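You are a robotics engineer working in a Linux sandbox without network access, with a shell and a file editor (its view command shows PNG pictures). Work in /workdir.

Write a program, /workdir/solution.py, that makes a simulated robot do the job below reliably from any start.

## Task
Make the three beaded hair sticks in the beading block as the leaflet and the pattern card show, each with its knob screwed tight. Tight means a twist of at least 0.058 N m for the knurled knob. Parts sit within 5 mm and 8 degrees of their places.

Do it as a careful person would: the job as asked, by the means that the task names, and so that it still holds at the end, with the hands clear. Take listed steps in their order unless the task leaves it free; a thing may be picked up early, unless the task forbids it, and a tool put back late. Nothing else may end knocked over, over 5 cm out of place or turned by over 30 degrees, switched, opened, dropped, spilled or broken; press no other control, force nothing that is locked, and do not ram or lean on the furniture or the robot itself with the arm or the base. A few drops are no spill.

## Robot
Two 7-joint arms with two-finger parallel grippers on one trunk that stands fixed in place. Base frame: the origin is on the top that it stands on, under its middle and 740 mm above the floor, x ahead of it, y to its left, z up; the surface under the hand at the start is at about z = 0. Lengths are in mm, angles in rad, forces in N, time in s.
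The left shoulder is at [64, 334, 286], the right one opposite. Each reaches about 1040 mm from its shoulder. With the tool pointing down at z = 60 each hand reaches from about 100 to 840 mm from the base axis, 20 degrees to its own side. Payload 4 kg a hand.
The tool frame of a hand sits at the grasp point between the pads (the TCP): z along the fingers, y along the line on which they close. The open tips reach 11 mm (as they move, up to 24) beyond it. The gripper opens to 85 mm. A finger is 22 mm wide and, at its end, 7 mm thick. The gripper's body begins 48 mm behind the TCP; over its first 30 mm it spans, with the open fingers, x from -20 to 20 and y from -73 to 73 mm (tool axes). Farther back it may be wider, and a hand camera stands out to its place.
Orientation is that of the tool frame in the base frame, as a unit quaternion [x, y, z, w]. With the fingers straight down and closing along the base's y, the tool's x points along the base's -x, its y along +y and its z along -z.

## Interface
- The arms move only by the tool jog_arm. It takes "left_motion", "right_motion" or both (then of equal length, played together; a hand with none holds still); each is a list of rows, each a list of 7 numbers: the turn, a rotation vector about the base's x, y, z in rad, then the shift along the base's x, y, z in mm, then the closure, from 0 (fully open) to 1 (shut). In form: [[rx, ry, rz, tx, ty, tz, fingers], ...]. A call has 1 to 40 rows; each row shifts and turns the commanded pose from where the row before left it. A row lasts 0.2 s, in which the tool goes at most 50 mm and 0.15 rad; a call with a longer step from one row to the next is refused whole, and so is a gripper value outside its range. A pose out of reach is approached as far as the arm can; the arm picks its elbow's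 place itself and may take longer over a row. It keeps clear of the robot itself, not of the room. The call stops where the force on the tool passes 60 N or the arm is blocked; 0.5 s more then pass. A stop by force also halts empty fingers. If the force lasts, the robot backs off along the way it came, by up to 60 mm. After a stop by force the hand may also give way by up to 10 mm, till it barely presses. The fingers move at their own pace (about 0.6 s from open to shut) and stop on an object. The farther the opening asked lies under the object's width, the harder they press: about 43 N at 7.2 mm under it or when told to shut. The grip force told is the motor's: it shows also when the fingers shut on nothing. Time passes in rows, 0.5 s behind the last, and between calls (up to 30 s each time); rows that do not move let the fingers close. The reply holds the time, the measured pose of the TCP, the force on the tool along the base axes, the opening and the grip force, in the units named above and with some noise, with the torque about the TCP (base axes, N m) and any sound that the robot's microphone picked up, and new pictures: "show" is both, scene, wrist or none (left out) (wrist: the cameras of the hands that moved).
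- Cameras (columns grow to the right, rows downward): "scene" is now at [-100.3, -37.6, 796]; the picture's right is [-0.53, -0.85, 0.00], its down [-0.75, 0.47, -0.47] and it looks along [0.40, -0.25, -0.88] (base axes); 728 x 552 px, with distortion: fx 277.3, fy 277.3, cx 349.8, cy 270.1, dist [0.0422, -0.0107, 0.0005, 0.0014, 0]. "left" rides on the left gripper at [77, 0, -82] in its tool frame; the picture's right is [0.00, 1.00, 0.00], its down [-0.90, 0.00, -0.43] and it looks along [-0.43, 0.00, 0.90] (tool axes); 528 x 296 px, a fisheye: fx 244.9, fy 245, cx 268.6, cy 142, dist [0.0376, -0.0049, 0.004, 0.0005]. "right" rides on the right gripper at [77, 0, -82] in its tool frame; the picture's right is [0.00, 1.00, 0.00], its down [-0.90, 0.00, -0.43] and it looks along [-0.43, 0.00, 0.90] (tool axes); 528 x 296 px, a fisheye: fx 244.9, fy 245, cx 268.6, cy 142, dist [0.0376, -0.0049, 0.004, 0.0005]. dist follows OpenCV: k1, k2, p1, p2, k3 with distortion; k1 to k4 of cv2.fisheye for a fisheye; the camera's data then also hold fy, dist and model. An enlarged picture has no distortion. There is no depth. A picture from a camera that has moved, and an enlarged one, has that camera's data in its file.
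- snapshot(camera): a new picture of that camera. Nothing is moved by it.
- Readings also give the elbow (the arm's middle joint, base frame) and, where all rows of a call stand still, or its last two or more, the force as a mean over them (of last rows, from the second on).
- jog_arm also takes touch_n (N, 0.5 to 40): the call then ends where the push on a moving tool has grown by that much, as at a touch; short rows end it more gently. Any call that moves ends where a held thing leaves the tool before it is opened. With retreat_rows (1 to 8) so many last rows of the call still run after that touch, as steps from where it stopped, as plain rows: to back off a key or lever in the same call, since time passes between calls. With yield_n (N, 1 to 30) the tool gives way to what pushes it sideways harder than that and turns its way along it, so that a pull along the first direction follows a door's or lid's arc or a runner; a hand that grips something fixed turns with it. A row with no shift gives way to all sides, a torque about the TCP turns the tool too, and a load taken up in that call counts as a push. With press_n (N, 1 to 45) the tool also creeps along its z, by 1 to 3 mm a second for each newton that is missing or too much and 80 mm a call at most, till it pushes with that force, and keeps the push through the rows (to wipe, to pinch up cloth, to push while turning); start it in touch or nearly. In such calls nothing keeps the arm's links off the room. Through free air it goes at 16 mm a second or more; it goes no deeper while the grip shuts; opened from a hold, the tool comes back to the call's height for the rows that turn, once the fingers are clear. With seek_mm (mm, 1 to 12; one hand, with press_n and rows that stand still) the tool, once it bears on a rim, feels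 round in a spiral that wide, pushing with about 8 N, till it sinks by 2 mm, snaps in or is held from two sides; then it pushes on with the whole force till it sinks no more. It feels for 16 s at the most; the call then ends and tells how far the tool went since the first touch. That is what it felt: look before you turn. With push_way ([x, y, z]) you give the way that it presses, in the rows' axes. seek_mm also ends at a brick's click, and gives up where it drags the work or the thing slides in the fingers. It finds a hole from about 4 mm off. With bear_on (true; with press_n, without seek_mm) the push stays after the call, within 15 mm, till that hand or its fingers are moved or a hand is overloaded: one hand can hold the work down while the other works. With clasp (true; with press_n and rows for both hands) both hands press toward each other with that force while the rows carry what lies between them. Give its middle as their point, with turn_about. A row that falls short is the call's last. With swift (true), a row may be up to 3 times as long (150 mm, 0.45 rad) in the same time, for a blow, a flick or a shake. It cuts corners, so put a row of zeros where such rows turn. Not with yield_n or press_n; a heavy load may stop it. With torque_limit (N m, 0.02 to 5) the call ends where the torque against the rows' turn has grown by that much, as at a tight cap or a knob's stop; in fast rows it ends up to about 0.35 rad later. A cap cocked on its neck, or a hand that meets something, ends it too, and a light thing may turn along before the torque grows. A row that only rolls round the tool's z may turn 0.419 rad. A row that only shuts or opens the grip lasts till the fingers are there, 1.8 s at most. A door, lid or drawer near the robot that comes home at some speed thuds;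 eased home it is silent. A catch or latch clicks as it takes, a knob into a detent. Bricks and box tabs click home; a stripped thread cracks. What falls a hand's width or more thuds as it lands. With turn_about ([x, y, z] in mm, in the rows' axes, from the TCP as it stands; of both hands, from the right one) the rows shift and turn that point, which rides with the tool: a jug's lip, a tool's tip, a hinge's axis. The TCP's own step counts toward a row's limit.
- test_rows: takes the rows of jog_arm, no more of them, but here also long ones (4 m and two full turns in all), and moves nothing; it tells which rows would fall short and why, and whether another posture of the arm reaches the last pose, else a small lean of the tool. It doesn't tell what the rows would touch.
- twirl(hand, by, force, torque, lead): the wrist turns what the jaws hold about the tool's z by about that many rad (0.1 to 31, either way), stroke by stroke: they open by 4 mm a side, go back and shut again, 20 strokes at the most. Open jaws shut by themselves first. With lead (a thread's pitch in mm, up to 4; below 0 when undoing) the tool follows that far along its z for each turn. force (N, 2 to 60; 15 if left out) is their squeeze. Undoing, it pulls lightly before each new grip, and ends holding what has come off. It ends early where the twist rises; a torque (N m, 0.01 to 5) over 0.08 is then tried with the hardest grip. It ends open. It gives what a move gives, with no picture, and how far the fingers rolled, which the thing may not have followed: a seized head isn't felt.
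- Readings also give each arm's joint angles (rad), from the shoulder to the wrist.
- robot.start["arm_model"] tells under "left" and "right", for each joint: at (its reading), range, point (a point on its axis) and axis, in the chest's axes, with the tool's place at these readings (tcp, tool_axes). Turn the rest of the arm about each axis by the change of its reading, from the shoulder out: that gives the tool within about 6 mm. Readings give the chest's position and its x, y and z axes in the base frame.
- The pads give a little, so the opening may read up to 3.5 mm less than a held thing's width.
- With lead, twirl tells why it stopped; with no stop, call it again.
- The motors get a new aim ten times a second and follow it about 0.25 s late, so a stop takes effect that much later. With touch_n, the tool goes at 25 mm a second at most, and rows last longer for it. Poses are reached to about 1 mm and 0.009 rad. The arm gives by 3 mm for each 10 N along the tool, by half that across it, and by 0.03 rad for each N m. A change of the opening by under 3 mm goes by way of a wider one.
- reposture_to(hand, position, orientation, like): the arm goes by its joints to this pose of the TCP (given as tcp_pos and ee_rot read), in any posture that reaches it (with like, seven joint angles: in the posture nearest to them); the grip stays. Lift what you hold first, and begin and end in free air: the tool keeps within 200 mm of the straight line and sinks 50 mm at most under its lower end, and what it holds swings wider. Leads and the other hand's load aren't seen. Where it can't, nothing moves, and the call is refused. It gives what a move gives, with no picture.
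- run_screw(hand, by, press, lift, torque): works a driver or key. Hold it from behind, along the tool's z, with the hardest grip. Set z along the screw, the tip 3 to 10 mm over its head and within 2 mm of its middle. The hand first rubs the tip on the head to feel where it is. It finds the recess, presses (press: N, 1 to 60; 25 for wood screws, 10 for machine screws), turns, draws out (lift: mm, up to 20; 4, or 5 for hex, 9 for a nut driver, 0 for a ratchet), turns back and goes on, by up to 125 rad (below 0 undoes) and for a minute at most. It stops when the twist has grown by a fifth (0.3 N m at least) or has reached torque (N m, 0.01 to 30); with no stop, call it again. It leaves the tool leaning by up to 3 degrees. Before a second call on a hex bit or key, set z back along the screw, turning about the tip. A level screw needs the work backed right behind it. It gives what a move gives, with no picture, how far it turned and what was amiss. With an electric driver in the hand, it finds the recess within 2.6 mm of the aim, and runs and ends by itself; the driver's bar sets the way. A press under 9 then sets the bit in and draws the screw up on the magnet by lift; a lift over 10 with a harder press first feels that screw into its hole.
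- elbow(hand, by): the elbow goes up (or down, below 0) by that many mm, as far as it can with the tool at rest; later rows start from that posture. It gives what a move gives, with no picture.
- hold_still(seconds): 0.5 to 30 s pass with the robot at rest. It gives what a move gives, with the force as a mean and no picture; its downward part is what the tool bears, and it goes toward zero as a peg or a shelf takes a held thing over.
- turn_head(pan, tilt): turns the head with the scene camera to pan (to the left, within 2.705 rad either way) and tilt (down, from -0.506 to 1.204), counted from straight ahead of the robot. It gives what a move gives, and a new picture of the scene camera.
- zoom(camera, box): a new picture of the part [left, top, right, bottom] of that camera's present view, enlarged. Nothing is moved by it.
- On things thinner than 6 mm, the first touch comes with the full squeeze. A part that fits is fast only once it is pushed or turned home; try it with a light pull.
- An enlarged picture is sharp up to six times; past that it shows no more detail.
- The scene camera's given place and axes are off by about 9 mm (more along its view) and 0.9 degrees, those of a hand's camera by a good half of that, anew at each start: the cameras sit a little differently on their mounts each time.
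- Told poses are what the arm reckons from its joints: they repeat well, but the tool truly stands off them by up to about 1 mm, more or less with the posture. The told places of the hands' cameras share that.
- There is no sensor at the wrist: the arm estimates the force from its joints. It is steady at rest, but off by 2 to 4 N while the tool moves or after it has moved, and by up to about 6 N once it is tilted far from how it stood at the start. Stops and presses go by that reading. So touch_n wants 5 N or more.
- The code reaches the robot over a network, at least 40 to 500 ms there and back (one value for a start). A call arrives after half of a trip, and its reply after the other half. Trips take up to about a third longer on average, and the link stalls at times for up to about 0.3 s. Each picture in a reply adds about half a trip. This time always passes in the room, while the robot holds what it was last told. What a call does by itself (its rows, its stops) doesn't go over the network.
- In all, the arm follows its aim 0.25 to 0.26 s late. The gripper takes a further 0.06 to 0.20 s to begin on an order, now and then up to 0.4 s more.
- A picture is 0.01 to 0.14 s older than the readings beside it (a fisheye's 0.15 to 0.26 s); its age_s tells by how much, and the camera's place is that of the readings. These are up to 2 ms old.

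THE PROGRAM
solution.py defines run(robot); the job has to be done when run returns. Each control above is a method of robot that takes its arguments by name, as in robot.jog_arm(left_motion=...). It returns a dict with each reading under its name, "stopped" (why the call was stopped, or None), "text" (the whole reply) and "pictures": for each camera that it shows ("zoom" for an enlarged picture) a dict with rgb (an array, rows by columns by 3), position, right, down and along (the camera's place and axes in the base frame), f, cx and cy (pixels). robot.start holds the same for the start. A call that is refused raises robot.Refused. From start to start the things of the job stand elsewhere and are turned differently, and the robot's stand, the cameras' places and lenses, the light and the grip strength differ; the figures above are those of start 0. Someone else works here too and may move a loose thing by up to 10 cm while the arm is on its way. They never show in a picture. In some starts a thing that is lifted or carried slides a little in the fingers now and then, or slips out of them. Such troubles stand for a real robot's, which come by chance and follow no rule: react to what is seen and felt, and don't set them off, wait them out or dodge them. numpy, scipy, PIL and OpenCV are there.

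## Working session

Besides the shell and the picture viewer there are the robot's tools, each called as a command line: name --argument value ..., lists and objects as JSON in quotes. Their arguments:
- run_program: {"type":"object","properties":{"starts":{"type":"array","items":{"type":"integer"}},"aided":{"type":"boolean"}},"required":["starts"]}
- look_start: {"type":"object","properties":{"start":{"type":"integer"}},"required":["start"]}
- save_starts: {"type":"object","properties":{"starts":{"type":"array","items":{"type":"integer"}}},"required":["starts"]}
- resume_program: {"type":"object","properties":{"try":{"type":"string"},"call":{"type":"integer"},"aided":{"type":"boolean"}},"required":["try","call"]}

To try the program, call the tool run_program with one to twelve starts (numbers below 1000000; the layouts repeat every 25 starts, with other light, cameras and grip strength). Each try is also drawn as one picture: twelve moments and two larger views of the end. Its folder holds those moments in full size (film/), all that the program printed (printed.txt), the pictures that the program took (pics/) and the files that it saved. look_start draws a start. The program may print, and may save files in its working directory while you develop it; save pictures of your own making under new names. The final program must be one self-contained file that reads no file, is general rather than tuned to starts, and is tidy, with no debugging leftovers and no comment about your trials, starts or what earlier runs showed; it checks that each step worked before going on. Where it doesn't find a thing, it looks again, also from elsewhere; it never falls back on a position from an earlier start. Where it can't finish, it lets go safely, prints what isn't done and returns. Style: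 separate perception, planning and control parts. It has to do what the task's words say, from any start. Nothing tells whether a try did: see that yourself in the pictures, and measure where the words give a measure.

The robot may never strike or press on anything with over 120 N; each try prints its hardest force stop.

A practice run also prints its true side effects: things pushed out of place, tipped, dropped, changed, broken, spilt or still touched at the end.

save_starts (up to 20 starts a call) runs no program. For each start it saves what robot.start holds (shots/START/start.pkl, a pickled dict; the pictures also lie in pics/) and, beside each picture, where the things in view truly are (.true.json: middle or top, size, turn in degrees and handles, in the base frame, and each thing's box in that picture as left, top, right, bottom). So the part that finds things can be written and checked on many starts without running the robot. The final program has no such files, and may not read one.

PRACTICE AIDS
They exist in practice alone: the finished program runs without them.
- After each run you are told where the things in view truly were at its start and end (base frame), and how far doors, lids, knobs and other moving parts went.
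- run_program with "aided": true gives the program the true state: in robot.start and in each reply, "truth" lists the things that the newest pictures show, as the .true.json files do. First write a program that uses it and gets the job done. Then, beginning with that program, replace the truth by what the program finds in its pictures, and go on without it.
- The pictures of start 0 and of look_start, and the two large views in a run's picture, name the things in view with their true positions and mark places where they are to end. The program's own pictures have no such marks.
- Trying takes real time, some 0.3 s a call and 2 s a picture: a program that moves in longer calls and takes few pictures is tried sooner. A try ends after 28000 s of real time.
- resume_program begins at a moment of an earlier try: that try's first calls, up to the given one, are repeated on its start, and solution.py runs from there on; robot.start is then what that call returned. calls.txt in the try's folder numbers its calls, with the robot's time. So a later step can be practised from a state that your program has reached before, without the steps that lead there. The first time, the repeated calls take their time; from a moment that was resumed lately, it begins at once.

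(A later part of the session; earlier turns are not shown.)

```bash
cd /workdir; cat dev/src/10_view.py dev/src/11_bench.py
```

```text
# ======================================================================================
# Perception
# ======================================================================================

class Camera:
    """A lens at a told pose.  `seat`, shared by all pictures of one camera, corrects the pose."""

    def __init__(self, picture, seat, told=None):
        self.told = frame(picture["position"], picture["right"], picture["along"]) if told is None else told
        self.seat = seat
        self.focal = np.array([picture["f"], picture.get("fy", picture["f"])], float)
        self.centre = np.array([picture["cx"], picture["cy"]], float) - 0.5
        self.fisheye = picture.get("model") == "fisheye"
        self.dist = np.array(picture.get("dist", np.zeros(5)), float)
        self.size = np.array(picture["rgb"].shape[1::-1])

    @property
    def pose(self):
        return self.told @ self.seat

    @property
    def eye(self):
        return self.pose[:3, 3]

    def project(self, points):
        pose, k = self.pose, self.dist
        local = (np.asarray(points, float) - pose[:3, 3]) @ pose[:3, :3]
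        flat, depth = local[..., :2], local[..., 2:]
        if self.fisheye:
            radius = np.maximum(norm(flat, axis=-1, keepdims=True), 1e-9)
            angle = np.arctan2(radius, depth)
            flat = flat * angle / radius * np.polyval([*k[::-1], 1], angle ** 2)
        else:
            flat = flat / np.maximum(depth, 1.0)
            if k.any():
                square = np.minimum(np.sum(flat ** 2, axis=-1, keepdims=True), 4.0)
                skew = k[[3, 2]]
                flat = (flat * (np.polyval([k[4], k[1], k[0], 1], square) + 2 * (flat @ skew)[..., None])
                        + skew * square)
        return flat * self.focal + self.centre

    def rays(self, pixels):
        flat = ((np.asarray(pixels, float) - self.centre) / self.focal).reshape(-1, 1, 2)
        undo = cv2.fisheye.undistortPoints if self.fisheye else cv2.undistortPoints
        flat = undo(flat, np.eye(3), self.dist).reshape(np.shape(pixels))
        return unit(np.concatenate([flat, np.ones_like(flat[..., :1])], -1) @ self.pose[:3, :3].T)

    def on_level(self, pixels, z):
        rays = self.rays(pixels)
        return self.eye + rays * (z - self.eye[2]) / np.minimum(rays[..., 2:], -1e-3)

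    def shows(self, points, border=0):
        pixels = self.project(points)
        return np.all((pixels >= border) & (pixels <= self.size - 1 - border), axis=-1)

    def scale(self, point):
        """Pixels to the mm at a point."""
        return norm(self.project(point + self.pose[:3, 0]) - self.project(point))


class View(Camera):
    """A picture, freed of its colour cast."""

    def __init__(self, picture, seat):
        super().__init__(picture, seat)
        rgb = picture["rgb"].astype(np.float32) / 255
        some = rgb[::3, ::3].reshape(-1, 3)
        pale = some[(some.min(1) > 0.8 * some.max(1)) & (some.max(1) > 0.4) & (some.max(1) < 0.98)]
        if len(pale) > 200:
            white = pale[pale.sum(1) >= np.median(pale.sum(1))].mean(0)
            rgb *= white.mean() / white
        self.rgb = rgb
        self._edges = {}

    def sample(self, points):
        """The colours at a grid of points; black where the picture does not reach."""
        return cv2.remap(self.rgb, self.project(points).astype(np.float32), None, cv2.INTER_LINEAR)

    def edges(self, blur, spread=0.0):
        """How clearly an edge runs through each pixel, as a vector at twice the edge's angle."""
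        key = round(max(blur, 0.8), 1), round(spread, 1)
        if key not in self._edges:
            if spread:
                self._edges[key] = cv2.GaussianBlur(self.edges(blur), (0, 0), spread)
            else:
                tones = np.log(cv2.GaussianBlur(self.rgb, (0, 0), key[0]) + 0.08)
                tones = 2 * tones - tones.mean(2, keepdims=True)
                across, down = (cv2.Sobel(tones, -1, *order) * key[0] / 8 for order in ((1, 0), (0, 1)))
                xx, yy, xy = (np.sum(a * b, 2) for a, b in ((across, across), (down, down), (across, down)))
                strength = np.sqrt(xx + yy) + 1e-6
                half = 0.02 + 3 * np.median(strength)
                self._edges[key] = np.dstack([yy - xx, -2 * xy]) / (strength * (strength + half))[..., None]
        return self._edges[key]


def grid(pose, x_range, y_range, step):
    """Points in rows on the xy plane of a pose."""
    x, y = np.meshgrid(np.arange(*x_range, step), np.arange(*y_range, step))
    return carry(pose, np.dstack([x, y, np.zeros_like(x)]))


def smooth(image, sigma):
    return cv2.GaussianBlur(image.astype(np.float32), (0, 0), sigma)


def hsv(rgb):
    """Hue in degrees, saturation and value."""
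    return cv2.split(cv2.cvtColor(rgb, cv2.COLOR_RGB2HSV))


def peaks(score, least, spacing):
    """Rows and columns of the local maxima above `least`, highest first."""
    around = cv2.dilate(score, np.ones((2 * spacing + 1,) * 2, np.uint8))
    found = np.argwhere((score >= around) & (score > least))
    return [tuple(at) for at in found[np.argsort(-score[tuple(found.T)])]]


def blobs(mask):
    """Rows and columns of each connected patch of a mask."""
    count, labels, boxes, _ = cv2.connectedComponentsWithStats(mask.astype(np.uint8), connectivity=4)
    for label in range(1, count):
        left, top, width, height, area = boxes[label]
        if area >= 6:
            rows, columns = np.nonzero(labels[top:top + height, left:left + width] == label)
            yield rows + top, columns + left


def ring_kernel(inner, outer, step):
    ticks = np.arange(-math.ceil(outer / step), math.ceil(outer / step) + 1) * step
    radius = np.hypot(*np.meshgrid(ticks, ticks))
    kernel = ((radius >= inner) & (radius <= outer)).astype(np.float32)
    return kernel / kernel.sum()


def meeting_point(eyes, rays):
    """The point nearest to all rays; the last but one axis counts the rays."""
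    across = np.eye(3) - rays[..., :, None] * rays[..., None, :]
    pull = (across @ np.asarray(eyes)[..., None]).sum(-3)
    return np.linalg.solve(across.sum(-3) + 1e-9 * np.eye(3), pull)[..., 0]


# ---- Fitting a known shape to the edges in pictures ----------------------------------

def edge_match(shape, pose, view, edges, shifts=np.zeros((1, 2))):
    """For each shift in the picture: the edge length that is found, and the length looked for."""
    middles, spans, weights = shape.edges(pose, view.eye)
    start, end = view.project([middles - spans / 2, middles + spans / 2])
    x, y = (end - start).T
    length = np.hypot(x, y) + 1e-9
    weights = weights * length / view.scale(pose[:3, 3])
    way = np.column_stack([x * x - y * y, 2 * x * y]) * (weights / length ** 2)[:, None]
    pixels = ((start + end) / 2 + shifts[:, None]).astype(np.float32)
    inside = np.all((pixels[0] >= 0) & (pixels[0] < view.size), axis=1)
    found = cv2.remap(edges, pixels, None, cv2.INTER_LINEAR)
    return np.einsum("sij,ij->s", found, way), weights[inside].sum()


@dataclass
class Fit:
    shape: Shape
    pose: np.ndarray
    found: float
    sought: float

    @property
    def evidence(self):
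        """Edges that show speak for the pose, and those that are missing against it."""
        return self.found - 0.25 * self.sought

    @property
    def quality(self):
        return self.found / max(self.sought, 1.0)

    @property
    def place(self):
        return self.pose[:3, 3]


def sweep(shape, pose, view, reach, at=(0.0, 0.0, 0.0)):
    """The best fit among level shifts of a pose by up to `reach`; `at` is the point that counts."""
    point = carry(pose, at)
    scale = view.scale(point)
    ticks = np.arange(-reach, reach + 0.01, 0.5)
    shifts = np.array([(x, y) for x in ticks for y in ticks if math.hypot(x, y) <= reach]) * scale
    shifts = shifts[np.argsort(norm(shifts, axis=1))]
    found, sought = edge_match(shape, pose, view, view.edges(0.2 * scale, 0.3 * scale), shifts)
    best = np.argmax(found)
    shift = view.on_level(view.project(point) + shifts[best], point[2]) - point
    return Fit(shape, moved(pose, shift), found[best], sought)


def refine(shape, pose, views, freedoms, stiffness=0.0):
    """The best fit near a pose.

    Each freedom is a shift and a turn of about the size to try; `stiffness` is the evidence
    that one such step has to bring.
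    """
    freedoms = np.array([np.concatenate(freedom) for freedom in freedoms], float)
    maps = [view.edges(0.2 * view.scale(pose[:3, 3])) for view in views]

    def fit_at(steps):
        change = steps @ freedoms
        trial = moved(pose, change[:3], change[3:])
        found, sought = zip(*(edge_match(shape, trial, *pair) for pair in zip(views, maps)))
        return Fit(shape, trial, float(np.sum(found)), sum(sought))

    count = len(freedoms)
    best = minimize(lambda steps: stiffness * steps @ steps - fit_at(steps).evidence, np.zeros(count),
                    method="Nelder-Mead",
                    options={"initial_simplex": np.vstack([np.zeros(count), np.eye(count)]),
                             "xatol": 0.04, "fatol": 0.02})
    return fit_at(best.x)


def sliding(*directions):
    return [(0.5 * np.asarray(direction), np.zeros(3)) for direction in directions]


def turning(*axes, by=0.06):
    return [(np.zeros(3), by * np.asarray(axis)) for axis in axes]


def best_of(fits):
    return max(fits, key=lambda fit: fit.evidence)


LEVEL = sliding((1, 0, 0), (0, 1, 0))


# ---- The block, and the seat of a hand's camera --------------------------------------

def find_holes(view, centre, reach):
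    """The block's holes within `reach` of a place: three dark spots in a row on wood."""
    step = 1.5
    points = grid(frame(at_height(centre, BLOCK_SIZE[2])), (-reach, reach), (-reach, reach), step)
    rgb = view.sample(points)
    hue, saturation, value = hsv(rgb)
    wood = (hue > 12) & (hue < 50) & (saturation > 0.3) & (value > 0.15)
    ring = ring_kernel(8, 14, step)
    darker = 1 - smooth(value, 1.5 / step) / (cv2.filter2D(value, -1, ring) + 0.01)
    darker *= cv2.filter2D(wood.astype(np.float32), -1, ring) > 0.9
    spots = peaks(darker, 0.12, 8)[:60]
    rows = [(min(darker[a], darker[b], darker[c]), a, b, c)
            for a, c in itertools.combinations(spots, 2)
            if abs(apart(points[a], points[c]) - 2 * HOLE_SPACING) < 9
            for b in spots if apart(points[b], (points[a] + points[c]) / 2) < 4]
    if not rows:
        return None
    holes = [points[at] for at in max(rows)[1:]]
    return np.array(holes if norm(holes[0]) < norm(holes[2]) else holes[::-1])


def hole_ray(view, guess):
    """The direction, in the camera's own axes, of the hole near `guess`."""
    step = 0.2
    points = grid(frame(guess), (-16, 16), (-16, 16), step)
    if not view.shows(points[::20, ::20], border=2).all():
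        return None
    red = smooth(view.sample(points)[..., 0], 1)
    light, dark = np.median(red), np.percentile(red, 2)
    for patch in blobs(red < (light + dark) / 2) if dark < 0.6 * light else ():
        width = 2 * step * math.sqrt(len(patch[0]) / math.pi)
        if abs(width - HOLE_WIDTH) < 2 and np.ptp(patch, axis=1).max() * step < HOLE_WIDTH + 3:
            return view.rays(view.project(points[patch].mean(0))) @ view.pose[:3, :3]
    return None


def calibrate(views, holes):
    """Set the seat of the views' camera so that all see the holes alike; give the holes."""
    sights = [(view.told, k, ray) for view in views for k in range(3)
              for ray in [hole_ray(view, holes[k])] if ray is not None]
    if len(sights) < 10:
        return None

    def seat_of(x):
        return moved(np.eye(4), x[:3], x[3:6] / 100)

    def misses(x):
        seat, found = seat_of(x), x[6:].reshape(3, 3)
        seen = [carry(inverse(told @ seat), found[k]) for told, k, _ in sights]
        off = [(point - ray * (point @ ray))[:2] / 0.2 for point, (_, _, ray) in zip(seen, sights)]
        return np.concatenate([*off, x[:3] / 4, x[3:6] / 0.7, (found[:, 2] - BLOCK_SIZE[2]) / 0.4])

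    best = least_squares(misses, np.concatenate([np.zeros(6), holes.ravel()]), loss="soft_l1")
    if np.median(np.abs(best.fun)) > 1.5:
        return None
    views[0].seat[:] = seat_of(best.x)
    return best.x[6:].reshape(3, 3)


def block_frame(holes):
    """On the table under the middle hole, with x along the row of holes."""
    return frame(at_height(holes.mean(0), 0), holes[2] - holes[0])


def numbered_from_first(views, holes):
    """Whether the numerals, read from the side of the block that bears them, start at holes[0]."""
    block = block_frame(holes)
    ink = {}
    for side in (-1, 1):
        face = block @ frame((0, side * BLOCK_SIZE[1] / 2, 0), z=(0, -1, 0))
        points = grid(face, (-100, 100), (12, 42), 1)
        outward = side * block[:3, 1]
        view = max((view for view in views if view.shows(points[::5, ::5]).all()), default=None,
                   key=lambda view: unit(view.eye - face[:3, 3]) @ outward)
        value = smooth(hsv(view.sample(points))[2], 0.7) if view else np.ones(points.shape[:2])
        marks = np.max(1 - value / (np.median(value, axis=1, keepdims=True) + 0.01), axis=0)
        ink[side] = np.median([marks[100 + at - 8:100 + at + 8].max() for at in (-75, 0, 75)])
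    return ink[-1] >= ink[1]


# ---- The leaflet and the card --------------------------------------------------------

@dataclass
class Board:
    """A printed board that leans back: x runs along its foot, y up its face, z out of it."""
    pose: np.ndarray
    width: float
    length: float

    def box(self):
        return Box.spanning(self.pose, (0, 0, -120), (self.width, self.length, 0), pad=6)


def print_cloud(views):
    """Printed marks that two views share, as points in space."""
    sift = cv2.SIFT_create(contrastThreshold=0.015)
    marks = []
    for view in views:
        grey = cv2.cvtColor(np.uint8(np.clip(view.rgb, 0, 1) * 255), cv2.COLOR_RGB2GRAY)
        found, looks = sift.detectAndCompute(cv2.resize(grey, None, fx=2, fy=2), None)
        if len(found) > 1:
            marks.append((view, view.rays(np.array([mark.pt for mark in found]) / 2 - 0.25), looks))
    cloud = [np.zeros((0, 3))]
    for (one, rays, looks), (other, other_rays, other_looks) in itertools.combinations(marks, 2):
        pairs = [(first.queryIdx, first.trainIdx)
                 for first, second in cv2.BFMatcher().knnMatch(looks, other_looks, 2)
                 if first.distance < 0.8 * second.distance]
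        if pairs:
            both = np.stack([rays[[a for a, _ in pairs]], other_rays[[b for _, b in pairs]]], 1)
            points = meeting_point([one.eye, other.eye], both)
            miss = norm(np.cross(points - one.eye, both[:, 0]), axis=1)
            cloud.append(points[(miss < 3) & (norm(np.cross(both[:, 0], both[:, 1]), axis=1) > 0.15)])
    return np.concatenate(cloud)


def find_boards(views):
    """The leaning planes that the print lies on."""
    cloud = print_cloud(views)
    cloud = cloud[(cloud[:, 2] > 10) & (cloud[:, 2] < 320)]
    chance, boards = np.random.default_rng(0), []
    while len(cloud) >= 20 and len(boards) < 2:
        a, b, c = cloud[chance.integers(len(cloud), size=(3, 3000))]
        normals = unit(np.cross(b - a, c - a))
        leaning = np.abs(np.abs(normals[:, 2]) - 0.5) < 0.2
        near = np.abs(cloud @ normals.T - np.sum(a * normals, axis=1)) < 4
        on = near[:, np.argmax(near.sum(0) * leaning)]
        if on.sum() < 20:
            break
        for _ in range(3):
            on = main_run(cloud, on)
            middle = cloud[on].mean(0)
            normal = np.linalg.svd(cloud[on] - middle, full_matrices=False)[2][2]
            on = np.abs((cloud - middle) @ normal) < 4
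        normal *= np.sign(normal[2])
        plane = frame(middle, np.cross(UP, normal), normal)
        x, y, _ = carry(inverse(plane), cloud[main_run(cloud, on)]).T
        foot = -middle[2] / plane[2, 1]
        boards.append(Board(plane @ frame((x.min() - 30, foot, 0)), np.ptp(x) + 60, y.max() + 15 - foot))
        cloud = cloud[boards[-1].box().distance(cloud) > 15]
    return [Board(board.pose, board.width, max(other.length for other in boards)) for board in boards]


def main_run(cloud, chosen):
    """Of the chosen points, the largest group that has no wide gap in it."""
    points = cloud[chosen]
    along = points[:, :2] @ np.linalg.svd(points[:, :2] - points[:, :2].mean(0), full_matrices=False)[2][0]
    order = np.argsort(along)
    run = max(np.split(order, np.nonzero(np.diff(along[order]) > 70)[0] + 1), key=len)
    return np.isin(np.arange(len(cloud)), np.nonzero(chosen)[0][run])


HUES = {"red": 6, "brass": 42, "yellow": 50, "green": 106, "teal": 180, "blue": 225,
        "purple": 265, "pink": 335}
GOLDEN = ("brass", "yellow")


def hue_name(hue):
    return min(HUES, key=lambda name: abs(wrap(hue - HUES[name], 360)))


def colour_of(pixels):
    """The kit's colour that most of these pixels have, or None."""
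    hue, saturation, value = (channel.ravel() for channel in hsv(pixels.reshape(1, -1, 3)))
    coloured = (saturation > 0.3) & (value > 0.1)
    if coloured.mean() > 0.3:
        return hue_name(np.median(wrap(hue[coloured] - 140, 360)) + 140)
    return "white" if np.median(value) > 0.3 else None


def read_pattern(rgb):
    """The beads of each stick, bottom up, on a square-on picture of the card (1 mm a pixel)."""
    _, saturation, value = hsv(rgb)
    cover = ((saturation > 0.35) & (value > 0.3)).sum(0) > 70
    columns = [run for is_column, run in runs(cover) if is_column and 25 < len(run) < 70]
    pattern = []
    for column in columns:
        middle = column[len(column) // 2]
        rows = [colour_of(row) for row in rgb[:, middle - 12:middle + 13]]
        bands = [(colour, len(run)) for colour, run in runs(rows) if len(run) >= 6]
        brass = [k for k, (colour, _) in enumerate(bands) if colour == "brass"]
        between = bands[brass[0]:brass[-1]] if brass else []
        pattern.append(tuple(colour for colour, height in between if colour != "brass" and height > 15))
    complete = len(pattern) == 3 and all(len(beads) == BEADS_PER_STICK and None not in beads for beads in pattern)
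    return tuple(pattern) if complete else None


def runs(values):
    for value, run in itertools.groupby(range(len(values)), key=values.__getitem__):
        yield value, list(run)


def find_pattern(views, boards):
    """The pattern as most views of the card have it.  Their brightest blend is free of the fingers."""
    readings = []
    for board in boards:
        points = grid(board.pose, (0, board.width), (0, board.length), 1)
        pictures = np.array([view.sample(points) for view in views])
        blend = np.take_along_axis(pictures, pictures.max(3, keepdims=True).argmax(0)[None], 0)[0]
        readings += filter(None, map(read_pattern, [*pictures, blend]))
    return max(readings, key=readings.count, default=None)


# ---- The mat -------------------------------------------------------------------------

@dataclass
class Mat:
    box: Box
    pegs: list

    def inside(self, point):
        """How far a place lies inside the mat's edge; below 0 outside."""
        return np.min(self.box.half[:2] - np.abs(carry(inverse(self.box.pose), point)[:2]))

    def inward(self, point):
        local = carry(inverse(self.box.pose), point)[:2]
        axis = np.argmin(self.box.half[:2] - np.abs(local))
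        return -np.sign(local[axis]) * self.box.pose[:3, axis]


def find_mat(views, area):
    """The grey-blue rectangle within a grid of points, and the rows of pegs on it."""
    points = area + MAT_HEIGHT * UP
    pictures = np.array([view.sample(points) for view in views])
    blueness = np.log(pictures + 0.02) @ (-1, -0.3, 1)
    blueness = np.ma.median(np.ma.array(blueness, mask=pictures.max(3) < 0.25), axis=0)
    mask = np.uint8(smooth((blueness - np.ma.median(blueness)).filled(0), 1) > 0.12)
    mask = cv2.morphologyEx(mask, cv2.MORPH_OPEN, np.ones((17, 17), np.uint8))
    patch = max(blobs(mask), key=lambda patch: len(patch[0]), default=None)
    if patch is None:
        return None
    centre, size, angle = cv2.minAreaRect(points[patch][:, :2].astype(np.float32))
    if min(size) < 80:
        return None
    box = Box(frame((*centre, MAT_HEIGHT / 2), heading(deg(angle))), np.array([*size, MAT_HEIGHT]) / 2 + (1, 1, 0))
    return Mat(box, find_pegs(views, box))


def find_pegs(views, box):
    """The pegs stand in a square grid, so those that show also tell of the ones beside a bead."""
    top, half = moved(box.pose, (MAT_HEIGHT / 2 + 2) * UP), box.half[:2]
    points = grid(top, (-half[0], half[0]), (-half[1], half[1]), 1)
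    values = [hsv(view.sample(points))[2] for view in views]
    marks = np.median([np.abs(smooth(value, 1.5) / (smooth(value, 6) + 0.01) - 1) for value in values], axis=0)
    marks = smooth(marks, 2)
    grids = [np.array(list(itertools.product(*((np.arange(n) - (n - 1) / 2) * pitch for n in 2 * half // pitch + extra))))
             for pitch in range(30, 75) for extra in (0, 1)]
    best = max((pegs for pegs in grids if np.all(np.abs(pegs) < half - 8)),
               key=lambda pegs: np.percentile(marks[tuple(np.int32(pegs + half).T[::-1])], 35))
    return [carry(top, (x, y, 0)) for x, y in best]
```

```bash
cd /workdir; cat dev/src/12_parts.py; cat dev/lib.py; cat dev/t8.py
```

```text
# ---- Beads and knobs -----------------------------------------------------------------

@dataclass(eq=False)
class Part:
    """A bead or knob on the table.  `fit` is its pose, once it has been seen from near by."""
    colour: str
    place: np.ndarray
    votes: int = 1
    fit: Fit = None

    @property
    def shape(self):
        return KIT[self.colour]


def alike(colour, other):
    return colour == other or (colour in GOLDEN and other in GOLDEN)


def in_plain_sight(eye, point, solids):
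    way = point + np.linspace(0.01, 0.85, 60)[:, None] * (eye - point)
    return all(solid.distance(way).min() > 0 for solid in solids)


def coloured_spots(rgb, step):
    """Colour and pixels of each patch that has a part's size."""
    hue, saturation, value = hsv(smooth(rgb, 0.7))
    for names in [GOLDEN] + [(name,) for name in HUES if name not in GOLDEN]:
        golden = names == GOLDEN
        off = np.abs(wrap(hue - np.mean([HUES[name] for name in names]), 360))
        mask = (off < (11 if golden else 15)) & (saturation > (0.42 if golden else 0.3)) & (value > 0.15)
        mask = cv2.morphologyEx(np.uint8(mask), cv2.MORPH_CLOSE, np.ones((3, 3), np.uint8))
        for patch in blobs(mask):
            sides = sorted(cv2.minAreaRect(np.float32(np.column_stack(patch) * step))[1])
            if 70 < len(patch[0]) * step ** 2 < 650 and sides[0] > 8 and sides[1] < 36:
                yield hue_name(np.median(hue[patch])) if golden else names[0], patch


def white_spots(rgb, step, on_mat):
    """A white bead shows as a dark hole in an evenly bright ring."""
    _, saturation, value = hsv(rgb)
    ring = ring_kernel(4.5, 7, step)
    level, tint = (cv2.filter2D(channel, -1, ring) for channel in (value, saturation))
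    uneven = np.sqrt(np.maximum(cv2.filter2D(value ** 2, -1, ring) - level ** 2, 0))
    around = cv2.filter2D(value, -1, ring_kernel(13, 18, step))
    hole = (level - smooth(value, 1.2 / step) - uneven) / (level + 0.01)
    hole *= (tint < 0.22) & (level > 0.35) & (level > around * np.where(on_mat, 1.1, 0.92))
    return [("white", ([row], [column])) for row, column in peaks(hole, 0.07, 8)]


def spot_parts(views, area, solids, mat):
    """The parts that the views show within a grid of points, best attested first."""
    points, step = area + 10 * UP, norm(area[0, 1] - area[0, 0])
    on_mat = mat.box.distance(area) < 1 if mat else False
    groups = []
    for view in views:
        rgb = view.sample(points)
        for colour, patch in [*coloured_spots(rgb, step), *white_spots(rgb, step, on_mat)]:
            point = points[patch].mean(0)
            if unit(view.eye - point)[2] < 0.6 or not in_plain_sight(view.eye, point, solids):
                continue
            top = (9 if colour == "white" else 7) + (MAT_HEIGHT if mat and mat.inside(point) > 0 else 0)
            point = view.on_level(view.project(point), top)
            group = next((group for group in groups
                          if alike(group[0][0], colour) and apart(group[0][1], point) < 13), None)
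            if group is None:
                groups.append(group := [])
            group.append((colour, point))
    parts = []
    for group in sorted(groups, key=lambda group: (group[0][0] == "white", -len(group))):
        colours, places = zip(*group)
        part = Part(max(colours, key=colours.count), np.median(places, axis=0), len(group))
        if all(apart(part.place, other.place) > 12 for other in parts):
            parts.append(part)
    return sorted(parts, key=lambda part: -part.votes)


def resting_poses(shape, place, mat):
    """Each way that a part can rest at a place, with the freedoms that it then has."""
    depth = mat.inside(place) if mat else -100
    spins = np.arange(0, shape.pitch - 0.1, 0.2)
    for floor in [0.0] * bool(depth < 0) + [MAT_HEIGHT] * bool(depth > -6):
        for spin in spins:
            yield frame(at_height(place, floor + shape.height / 2), heading(spin)), LEVEL + turning(UP)
        for way in np.arange(0, math.pi * (2 if shape.has_top else 1), 0.2):
            yield frame(at_height(place, floor + shape.width / 2), UP, heading(way)), LEVEL + turning(UP)
    if -shape.radius - 3 < depth < 4:
        inward = mat.inward(place)
        for slope, spin in itertools.product((0.35, 0.6, 0.85), spins):
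            height = shape.width / 2 * math.sin(slope) + shape.height / 2 * math.cos(slope)
            hinge = np.cross(inward, UP)
            pose = moved(frame(at_height(place, height), heading(spin)), turn=hinge * slope)
            yield pose, LEVEL + turning(hinge) + sliding(UP) + turning(pose[:3, 2]) * (not shape.is_round)


def locate(shape, guesses, views, reach):
    """The best fit to all views, from pairs of a rough pose and its freedoms."""
    rough = []
    for pose, freedoms in guesses:
        pose = sweep(shape, pose, views[-1], reach).pose
        rough.append((sum(sweep(shape, pose, view, 1).evidence for view in views), pose, freedoms))
    rough.sort(key=lambda entry: -entry[0])
    return best_of(refine(shape, pose, views, freedoms) for _, pose, freedoms in rough[:5])


def colour_at(view, place, radius=5.0):
    disc = grid(frame(place, view.pose[:3, 0], view.eye - place), (-radius, radius), (-radius, radius), 0.5)
    return colour_of(view.sample(disc))


def measure_part(part, views, mat):
    """The part's colour and pose from close views, or None if it is not at its place."""
    fits = {colour: locate(KIT[colour], resting_poses(KIT[colour], part.place, mat), views,
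                           3 if part.fit else 7)
            for colour in KIT if colour == part.colour or (alike(colour, part.colour) and not part.fit)}
    colour = max(fits, key=lambda name: fits[name].evidence + 4 * (name == part.colour))
    fit = fits[colour]
    seen = [colour_at(view, fit.place, 7.0) for view in views]
    if fit.quality < 0.36 or not any(alike(colour, name) for name in seen):
        return None
    return Part(colour, fit.place, part.votes, fit)


def measure_held(shape, expected, tool, view):
    """A held part's pose in the tool's frame.  Between the pads it can only slide and swing."""
    pose = tool @ expected
    ahead, hinge = unit(np.cross(tool[:3, 1], pose[:3, 2])), tool[:3, 1]
    slides = [moved(pose, ahead * k, hinge * swing) for k in np.arange(-7, 7.1, 0.5) for swing in (0, -0.2, 0.2)]
    rough = max(slides, key=lambda trial: sweep(shape, trial, view, 0).evidence - 0.5 * norm(trial - pose))
    fit = refine(shape, rough, [view], sliding(ahead, hinge) + turning(hinge), stiffness=0.3)
    return Fit(shape, inverse(tool) @ fit.pose, fit.found, fit.sought)


# ---- Sticks --------------------------------------------------------------------------

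def line_strength(image, way, length, middles):
    """How far lines at `middles` pixels along `way` all stand out from both their sides."""
    def nearby(source, distance, direction):
        return np.roll(source, np.round(-distance * heading(direction)[:2]).astype(int), (1, 0))

    line = np.mean([nearby(image, k, way) for k in np.linspace(-length / 2, length / 2, 9)], axis=0)
    line -= np.maximum(nearby(line, 4, way + math.pi / 2), nearby(line, 4, way - math.pi / 2))
    return np.min([nearby(line, middle, way) for middle in middles], axis=0)


def spot_sticks(view, area, solids):
    """Rough poses of the lying sticks: a dark line that goes on as a golden one."""
    points, step = area + 14 * UP, norm(area[0, 1] - area[0, 0])
    hue, saturation, value = hsv(view.sample(points))
    dark = smooth(-np.log(value + 0.1) / 2, 0.6)
    gold = smooth(saturation * (np.abs(hue - 45) < 20) * (value > 0.2), 0.6)
    ways = np.arange(0, 2 * math.pi, deg(3))
    scores = np.array([np.minimum(line_strength(dark, way, 30 / step, np.array([-75, -48, -21]) / step),
                                  line_strength(gold, way, 24 / step, np.array([18, 50]) / step))
                       for way in ways])
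    row = frame((0, 0, 0), area[0, 1] - area[0, 0])
    sticks = []
    for at in peaks(scores.max(0), 0.06, 8):
        pose = frame(points[at], UP, carry(row, heading(ways[scores[:, at[0], at[1]].argmax()])))
        if (in_plain_sight(view.eye, points[at], solids)
                and all(stick_box(other).distance(points[at]) > 4 for other in sticks)):
            sticks.append(pose)
    return sticks


def stick_box(pose, radius=COLLAR):
    return Box.rod(*carry(pose, [(0, 0, POINT), (0, 0, TIP)]), radius)


def measure_stick(rough, seen_from, views):
    """A lying stick's pose, in its cradle or on the table, or None if it is not there."""
    sight, across = rough[:3, 3] - seen_from, np.cross(UP, rough[:3, 2])
    guesses = []
    for height, swing in itertools.product((20.0, 14.0, COLLAR), np.arange(-0.06, 0.07, 0.02)):
        pose = moved(rough, sight * (height - rough[2, 3]) / sight[2], swing * UP)
        guesses.append((pose, LEVEL + sliding(UP) + turning(UP, across, by=0.015)))
    fit = locate(STICK, guesses, views, 8)
    return fit.pose if fit.quality > 0.3 else None


def measure_held_stick(expected, tool, views):
    """A held stick's pose in the tool's frame."""
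    pose = tool @ expected
    along, hinge = pose[:3, 2], tool[:3, 1]
    across = np.cross(hinge, along)
    slides = [moved(pose, along * k + across * m, hinge * swing)
              for k in np.arange(-9, 9.1, 1.5) for m in (0, -3, 3) for swing in np.arange(-0.18, 0.19, 0.045)]
    slides.sort(key=lambda trial: norm(trial - pose) - sum(sweep(STICK, trial, view, 0).evidence for view in views))
    freedoms = sliding(along, across, hinge) + turning(hinge, across, by=0.012)
    fit = best_of(refine(STICK, trial, views, freedoms, stiffness=0.3) for trial in [pose, *slides[:3]])
    return Fit(STICK, inverse(tool) @ fit.pose, fit.found, fit.sought)


def tip_height(hole):
    return hole[2] - HOLE_DEPTH + TIP - POINT


def measure_tip(view, hole, bare):
    """The tip of the stick that stands loosely in a hole, with `bare` mm of its pin showing."""
    pin = Shape([(radius, z - TIP) for radius, z in [(PIN_END[0][0], TIP - min(bare, 25)), *PIN_END]])
    place = at_height(hole, tip_height(hole))
    for reach in (8, 1.5):
        place = sweep(pin, frame(place, z=place - hole), view, reach).place
    fit = refine(pin, frame(place, z=place - hole), [view], LEVEL)
    golden = colour_at(view, fit.place - 3 * UP, 1.5) in GOLDEN
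    return fit.place if fit.quality > 0.38 and golden else None
import glob, json, pickle, os, time, sys
src=''.join(open(f).read() for f in sorted(glob.glob('/workdir/dev/src/*.py')))
exec(compile(src,'sol','exec'))
np.set_printoptions(precision=2,suppress=True,linewidth=200)
K2=.5**.5
def W(u,v,z): return np.array([(u+v)*K2,(v-u)*K2,z])
def uv(P):
    P=np.array(P,float); return np.stack([(P[...,0]-P[...,1])*K2,(P[...,0]+P[...,1])*K2,P[...,2]],-1)
def pic(f):
    f=f[:-4] if f.endswith('.png') else f
    d=json.load(open(f+'.json')); d['rgb']=cv2.imread(f+'.png')[...,::-1].copy(); return d
def view(f,seat=None):
    v=View(pic(f),np.eye(4) if seat is None else seat); v.name=f.split('/')[-1]; return v
SEAT0=moved(np.eye(4),(-1.7,-2.33,3.49),np.array([-.26,-.46,-.32])/100)
def img(v): return np.clip(v.rgb[...,::-1]*255,0,255).astype(np.uint8).copy()
def draw(im,v,fit,col=(0,0,255),s=1):
    m,sp,w=fit.shape.edges(fit.pose,v.eye)
    for a,b in zip(v.project(m-sp/2),v.project(m+sp/2)):
        cv2.line(im,tuple((((a+.5)*s-.5)*16).astype(int)),tuple((((b+.5)*s-.5)*16).astype(int)),col,1,cv2.LINE_AA,4)
    return im
def crop(im,v,P,mm=16,out=300):
    c=v.project(P); h=mm*v.scale(np.array(P,float)); k=out/(2*h)
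    return cv2.warpAffine(im,np.array([[k,0,out/2-k*c[0]],[0,k,out/2-k*c[1]]]),(out,out),flags=cv2.INTER_CUBIC)
def show(v,fits,P=None,mm=16,out=300,text=''):
    P=fits[0].place if P is None else P
    o=crop(img(v),v,P,mm,out); c=v.project(P); k=out/(2*mm*v.scale(np.array(P,float)))
    for fit,col in zip(fits,[(0,0,255),(255,0,0),(0,200,0)]):
        m,sp,w=fit.shape.edges(fit.pose,v.eye)
        for a,b in zip(v.project(m-sp/3),v.project(m+sp/3)):
            cv2.line(o,tuple((((a-c)*k+out/2)*16).astype(int)),tuple((((b-c)*k+out/2)*16).astype(int)),col,1,cv2.LINE_AA,4)
    cv2.putText(o,text,(3,13),0,.42,(0,0,0),3); cv2.putText(o,text,(3,13),0,.42,(255,255,255),1)
    return o
def sheet(ims,cols=6,f='/workdir/dev/m.png'):
    H=max(i.shape[0] for i in ims); Wd=max(i.shape[1] for i in ims)
    ims=[np.pad(i,((0,H-i.shape[0]),(0,Wd-i.shape[1]),(0,0))) for i in ims]; ims+=[ims[0]*0]*(-len(ims)%cols)
    cv2.imwrite(f,np.vstack([np.hstack(ims[k:k+cols]) for k in range(0,len(ims),cols)]))
def to8(rgb): return np.clip(rgb[...,::-1]*255,0,255).astype(np.uint8).copy()
def truths(s):
    out={}
    for f in glob.glob(f'/workdir/shots/{s}/pics/*.true.json'):
        for t in json.load(open(f))['things']: out[tuple(t['centre'])]=t
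    return list(out.values())
def data(s):
    F=sorted(glob.glob(f'/workdir/runs/019_start{s}/pics/*.png')); c=pickle.load(open(f'/workdir/dev/cal{s}.pkl','rb')); seat=c['seat']
    return [view(f,seat['s' if i in(2,3) else 'l' if i==0 or i>=26 else 'r']) for i,f in enumerate(F)],c['hr']
exec(open('/workdir/dev/lib.py').read())
ims=[]
for s in (6,12,16,17):
    V,h=data(s); B=find_boards(V[4:7])
    blk=block_frame(h); area=grid(blk,(-450,680),(-320,300),1.5)
    m=find_mat([v for v in V[9:21] if v.fisheye],area); print(len(m.pegs),uv(m.pegs[0])); t=time.time()
    st=spot_sticks(V[18],grid(blk,(-450,-50),(-200,200),2),[b.box() for b in B]); print(s,'sticks',[(np.round(uv(p[:3,3])[:2]).tolist(),round(np.degrees(azimuth(p[:3,2])))) for p in st],'%.1f'%(time.time()-t))
    for k in (26,31,32): print('    ',[(np.round(uv(p[:3,3])[:2]).tolist(),round(np.degrees(azimuth(p[:3,2])))) for p in spot_sticks(V[k],grid(blk,(-450,250),(-300,300),2),[b.box() for b in B])])
    t=time.time(); ms=[measure_stick(p,V[18].eye,[V[32],V[34]]) for p in st[:3]]; print('    ',[None if p is None else (uv(p[:3,3]),uv(p[:3,2])) for p in ms],'%.1f'%(time.time()-t))
    solids=[b.box() for b in B]+[Box.spanning(blk,(-110,-22,0),(110,22,50),1),Box.spanning(blk,(-132,-11,0),(132,11,5),3),Box.rod((60,-330,0),(60,-330,340),50),Box.rod((0,0,0),(0,0,800),50)]+[stick_box(p,25) for p in st[:3]]
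    t=time.time(); P=spot_parts(V[9:21],area,solids,m); T=[x for x in truths(s) if 'stick' not in x['name']]
    print('   %.1f'%(time.time()-t),len(P),[(p.colour,p.votes,min(round(apart(p.place,x['centre'])) for x in T)) for p in P])
    print('   missing',[x for x in T if min(apart(p.place,x['centre']) for p in P)>8], [uv(p.place) for p in P[15:]])
    ims.append(show(V[34],[Fit(STICK,p,0,0) for p in ms if p is not None],W(170,-60,20),100,480))
sheet(ims,4)
```

```bash
cd /workdir; echo ------; cat dev/base.py; echo ------; cat dev/kinlib.py; echo -----; cat dev/start0.py | head -c 3000; ls runs
```

```text
------
import math, pickle
import numpy as np
import cv2
from scipy.spatial.transform import Rotation as Rot

UP = np.array([0., 0., 1.])
def unit(v):
    v = np.asarray(v, float); return v / np.linalg.norm(v)
def heading(a):
    return np.array([math.cos(a), math.sin(a), 0.])
def tool_frame(az, lean=0.0):
    """Camera side (tool x) toward azimuth az; lean>0 tips the fingers toward the camera side."""
    h = heading(az)
    z = -UP * math.cos(lean) + h * math.sin(lean)
    x = h * math.cos(lean) + UP * math.sin(lean)
    return np.column_stack([x, np.cross(z, x), z])

class Hand:
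    def __init__(self, robot, side):
        self.robot, self.side = robot, side
        self.closure = 0.0
        self.take(robot.start)
        self.cp, self.cR = self.p.copy(), self.R.copy()
    def take(self, r):
        s = self.side
        if s + '_tcp_pos' in r:
            self.p = np.array(r[s + '_tcp_pos'], float)
            self.R = Rot.from_quat(r[s + '_ee_rot']).as_matrix()
            self.q = np.array(r[s + '_joint angles'])
            self.opening = r[s + '_opening']
            self.force = np.array(r[s + '_ft_force'])
        self.last = r
        return r
    def rows(self, p, R, step=40., turn=0.13, closure=None):
        c = self.closure if closure is None else closure
        d = np.asarray(p, float) - self.p
        w = Rot.from_matrix(R @ self.R.T).as_rotvec()
        n = max(1, math.ceil(np.linalg.norm(d) / step), math.ceil(np.linalg.norm(w) / turn))
        return [[*(w / n), *(d / n), c]] * n
    def jog(self, rows, **kw):
        rows = [[float(x) for x in r] for r in rows]
        self.closure = rows[-1][6]
        return self.take(self.robot.jog_arm(**{self.side + '_motion': rows}, **kw))
    def go(self, p, R=None, step=40., turn=0.13, closure=None, **kw):
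        R = self.R if R is None else R
        r = self.jog(self.rows(p, R, step, turn, closure), **kw)
        e = self.p - p; a = Rot.from_matrix(self.R @ R.T).as_rotvec()
        print(self.side, 'go', np.round(p, 1), 'err', np.round(e, 1), np.round(a, 3), 'q', self.q, 'F', self.force, r['stopped'], 't', r['t'], 'open', self.opening, extra(r))
        return r
    def grip(self, opening):
        return self.jog([[0, 0, 0, 0, 0, 0, 1 - opening / 85.]])

K = .5 ** .5
def W(u, v, z):
    return np.array([(u + v) * K, (v - u) * K, z])
np.set_printoptions(precision=3, suppress=True, linewidth=200)
STD = ('t', 'left_', 'right_', 'chest', 'head', 'stopped', 'text', 'pictures', 'truth', 'left joints', 'right joints')
def extra(r):
    e = {k: v for k, v in r.items() if not (k == 't' or k.startswith(STD[1:]))}
    lines = [l for l in r['text'].split('\n') if not l.startswith(('t:',) + STD[1:])]
    return lines
def truth(r, name):
    return [(t['centre'], t['tilt'], t['foot_top_z']) for t in r.get('truth', []) if name in t['name']]
def zoom_at(robot, hand, P, half=44):
    c = hand.R.T @ (np.asarray(P) - hand.p) - [77, 0, -82]
    x, y, z = c[1], -0.902 * c[0] - 0.431 * c[2], -0.431 * c[0] + 0.902 * c[2]
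    th = math.atan2(math.hypot(x, y), z); k = 245 * th * (1 + 0.0376 * th * th) / max(math.hypot(x, y), 1e-6)
    u, v = 268.6 + k * x, 142 + k * y
    u = min(max(u, half), 528 - half); v = min(max(v, half), 296 - half)
    return robot.zoom(camera=hand.side, box=[int(u - half), int(v - half), int(u + half), int(v + half)])
def still(hand, n=2, **kw):
    return hand.jog([[0, 0, 0, 0, 0, 0, hand.closure]] * n, **kw)
d = math.radians
------
import numpy as np, pickle, math
from scipy.spatial.transform import Rotation as Rot
def rotm(w):
    return Rot.from_rotvec(w).as_matrix()
class Kin:
    def __init__(s, start, side):
        m = start['arm_model'][side]
        c, A = np.array(start['chest position']), np.array(start['chest axes'])
        s.q0 = np.array(m['at']); s.pts = c + np.array(m['point']) @ A; s.ax = np.array(m['axis']) @ A
        s.ax /= np.linalg.norm(s.ax, axis=1)[:, None]
        s.tcp = c + np.array(m['tcp']) @ A; s.R = Rot.from_matrix((np.array(m['tool_axes']) @ A).T).as_matrix(); s.lim = np.array(m['range'])
    def fk(s, q):
        R, t = np.eye(3), np.zeros(3); P, A = [], []
        for p, a, dq in zip(s.pts, s.ax, q - s.q0):
            P.append(R @ p + t); A.append(R @ a)
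            Rn = R @ rotm(a * dq); t = P[-1] - Rn @ p; R = Rn
        return np.array(P), np.array(A), R @ s.tcp + t, R @ s.R
    def step(s, q, p, R, W=np.ones(7), it=3):
        for _ in range(it):
            P, A, tp, tR = s.fk(q)
            J = np.vstack([np.cross(A, tp - P).T / 300, A.T]) * W
            e = np.r_[(p - tp) / 300, Rot.from_matrix(R @ tR.T).as_rotvec()]
            q = q + W * (J.T @ np.linalg.solve(J @ J.T + 1e-5 * np.eye(6), e))
        return q
    def follow(s, q, p, R, W=np.ones(7), n=20):
        _, _, p0, R0 = s.fk(q); w = Rot.from_matrix(R @ R0.T).as_rotvec()
        for k in range(1, n + 1):
            q = s.step(q, p0 + (p - p0) * k / n, rotm(w * k / n) @ R0, W, 2)
        return q
def rz(a): c, s = math.cos(a), math.sin(a); return np.array([[c, -s, 0], [s, c, 0], [0, 0, 1.]])
def ry(a): c, s = math.cos(a), math.sin(a); return np.array([[c, 0, s], [0, 1., 0], [-s, 0, c]])
def wrap(a): return (a + math.pi) % (2 * math.pi) - math.pi
def ik(K, p, R, swivel=0., flip=False):
    P, A, tp, R0 = K.fk(np.zeros(7)); sg = np.where(np.arange(7) % 2, A[:, 1], A[:, 2]).round()
    S = np.array([P[0, 0], P[0, 1], P[1, 2]]); a, b, c = P[3, 2] - P[1, 2], P[5, 2] - P[3, 2], tp[2] - P[5, 2]
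    Wr = p - c * R[:, 2] - S; dd = np.linalg.norm(Wr); n = Wr / dd
    if dd > a + b - 1: return None
    al = (a * a + dd * dd - b * b) / 2 / dd; side = np.cross([0, 0, 1.], n); side /= np.linalg.norm(side)
    E = al * n + math.sqrt(a * a - al * al) * (math.cos(swivel) * np.cross(n, side) + math.sin(swivel) * side)
    q1 = math.atan2(E[1], E[0]); q2 = math.acos(E[2] / a)
    if E[:2] @ n[:2] < 0: q1, q2 = wrap(q1 + math.pi), -q2
    F = rz(q1) @ ry(q2); f = F.T @ (Wr - E) / b
    q3, q4 = math.atan2(f[1], f[0]), math.acos(f[2])
    M = (F @ rz(q3) @ ry(q4)).T @ R @ R0.T
    q5, q6, q7 = math.atan2(M[1, 2], M[0, 2]), math.acos(M[2, 2]), math.atan2(M[2, 1], -M[2, 0])
    if flip: q5, q6, q7 = wrap(q5 + math.pi), -q6, wrap(q7 + math.pi)
    return K.step(np.array([q1, q2, q3, q4, q5, q6, q7]) * sg, p, R)
-----
START0={'arm_model': {'left': {'at': [0.71454, 0.5599, -0.03194, 0.90652, 0.01798, 1.67255, 2.40175], 'range': [[-3.05433, 3.05433], [-2.19911, 2.19911], [-3.05433, 3.05433], [0.03491, 2.53073], [-3.05433, 3.05433], [-2.04204, 2.04204], [-3.05433, 3.05433]], 'point': [[60.0, 330.0, -128.3], [63.5, 334.1, 0.0], [152.1, 265.6, 178.3], [232.2, 187.7, 356.6], [381.0, 43.3, 378.5], [458.7, -27.9, 389.6], [459.0, -28.2, 222.1]], 'axis': [[0.0, 0.0, -1.0], [0.6553, 0.7553, 0.0], [0.4012, -0.3481, 0.8473], [0.6754, 0.7373, -0.0169], [0.7345, -0.6705, 0.1044], [0.6741, 0.7386, 0.0009], [0.0027, -0.0012, -1.0]], 'slides': [False, False, False, False, False, False, False], 'tcp': [459.4, -28.4, 80.1], 'tool_axes': [[-1.0, 0.0, -0.0027], [0.0, 1.0, -0.0012], [0.0027, -0.0012, -1.0]]}, 'right': {'at': [-0.35779, 0.20577, 0.37315, 1.49121, -0.07453, 1.45857, -2.40855], 'range': [[-3.05433, 3.05433], [-2.19911, 2.19911], [-3.05433, 3.05433], [0.03491, 2.53073], [-3.05433, 3.05433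], [-2.04204, 2.04204], [-3.05433, 3.05433]], 'point': [[60.0, -330.0, -128.3], [58.1, -335.0, 0.0], [96.2, -356.1, 206.0], [140.6, -366.4, 411.4], [298.9, -500.0, 387.6], [377.3, -570.3, 375.8], [377.4, -570.2, 208.3]], 'axis': [[0.0, 0.0, 1.0], [0.3502, 0.9367, 0.0], [-0.1914, 0.0716, -0.9789], [0.6603, 0.7473, -0.0745], [-0.7391, 0.6642, 0.1119], [0.6684, 0.7438, -0.0005], [0.0003, 0.0004, 1.0]], 'slides': [False, False, False, False, False, False, False], 'tcp': [377.3, -570.3, 66.3], 'tool_axes': [[-1.0, -0.001, 0.0003], [-0.001, 1.0, -0.0004], [-0.0003, -0.0004, -1.0]]}}, 'chest position': [-0.1, -0.1, 285.9], 'chest axes': [[1.0, 0.0, 0.0], [0.0, 1.0, 0.0], [0.0, 0.0, 1.0]]}
002_start1
003_start0
004_start0
005_start0
006_start0
007_start0
008_start0
009_start0
010_start0
011_start0
012_start0
013_start0
014_start0
015_start0
016_start0
017_start0
018_start1
018_start12
018_start14
018_start16
018_start17
018_start6
019_start12
019_start16
019_start17
019_start6
020_start0
```

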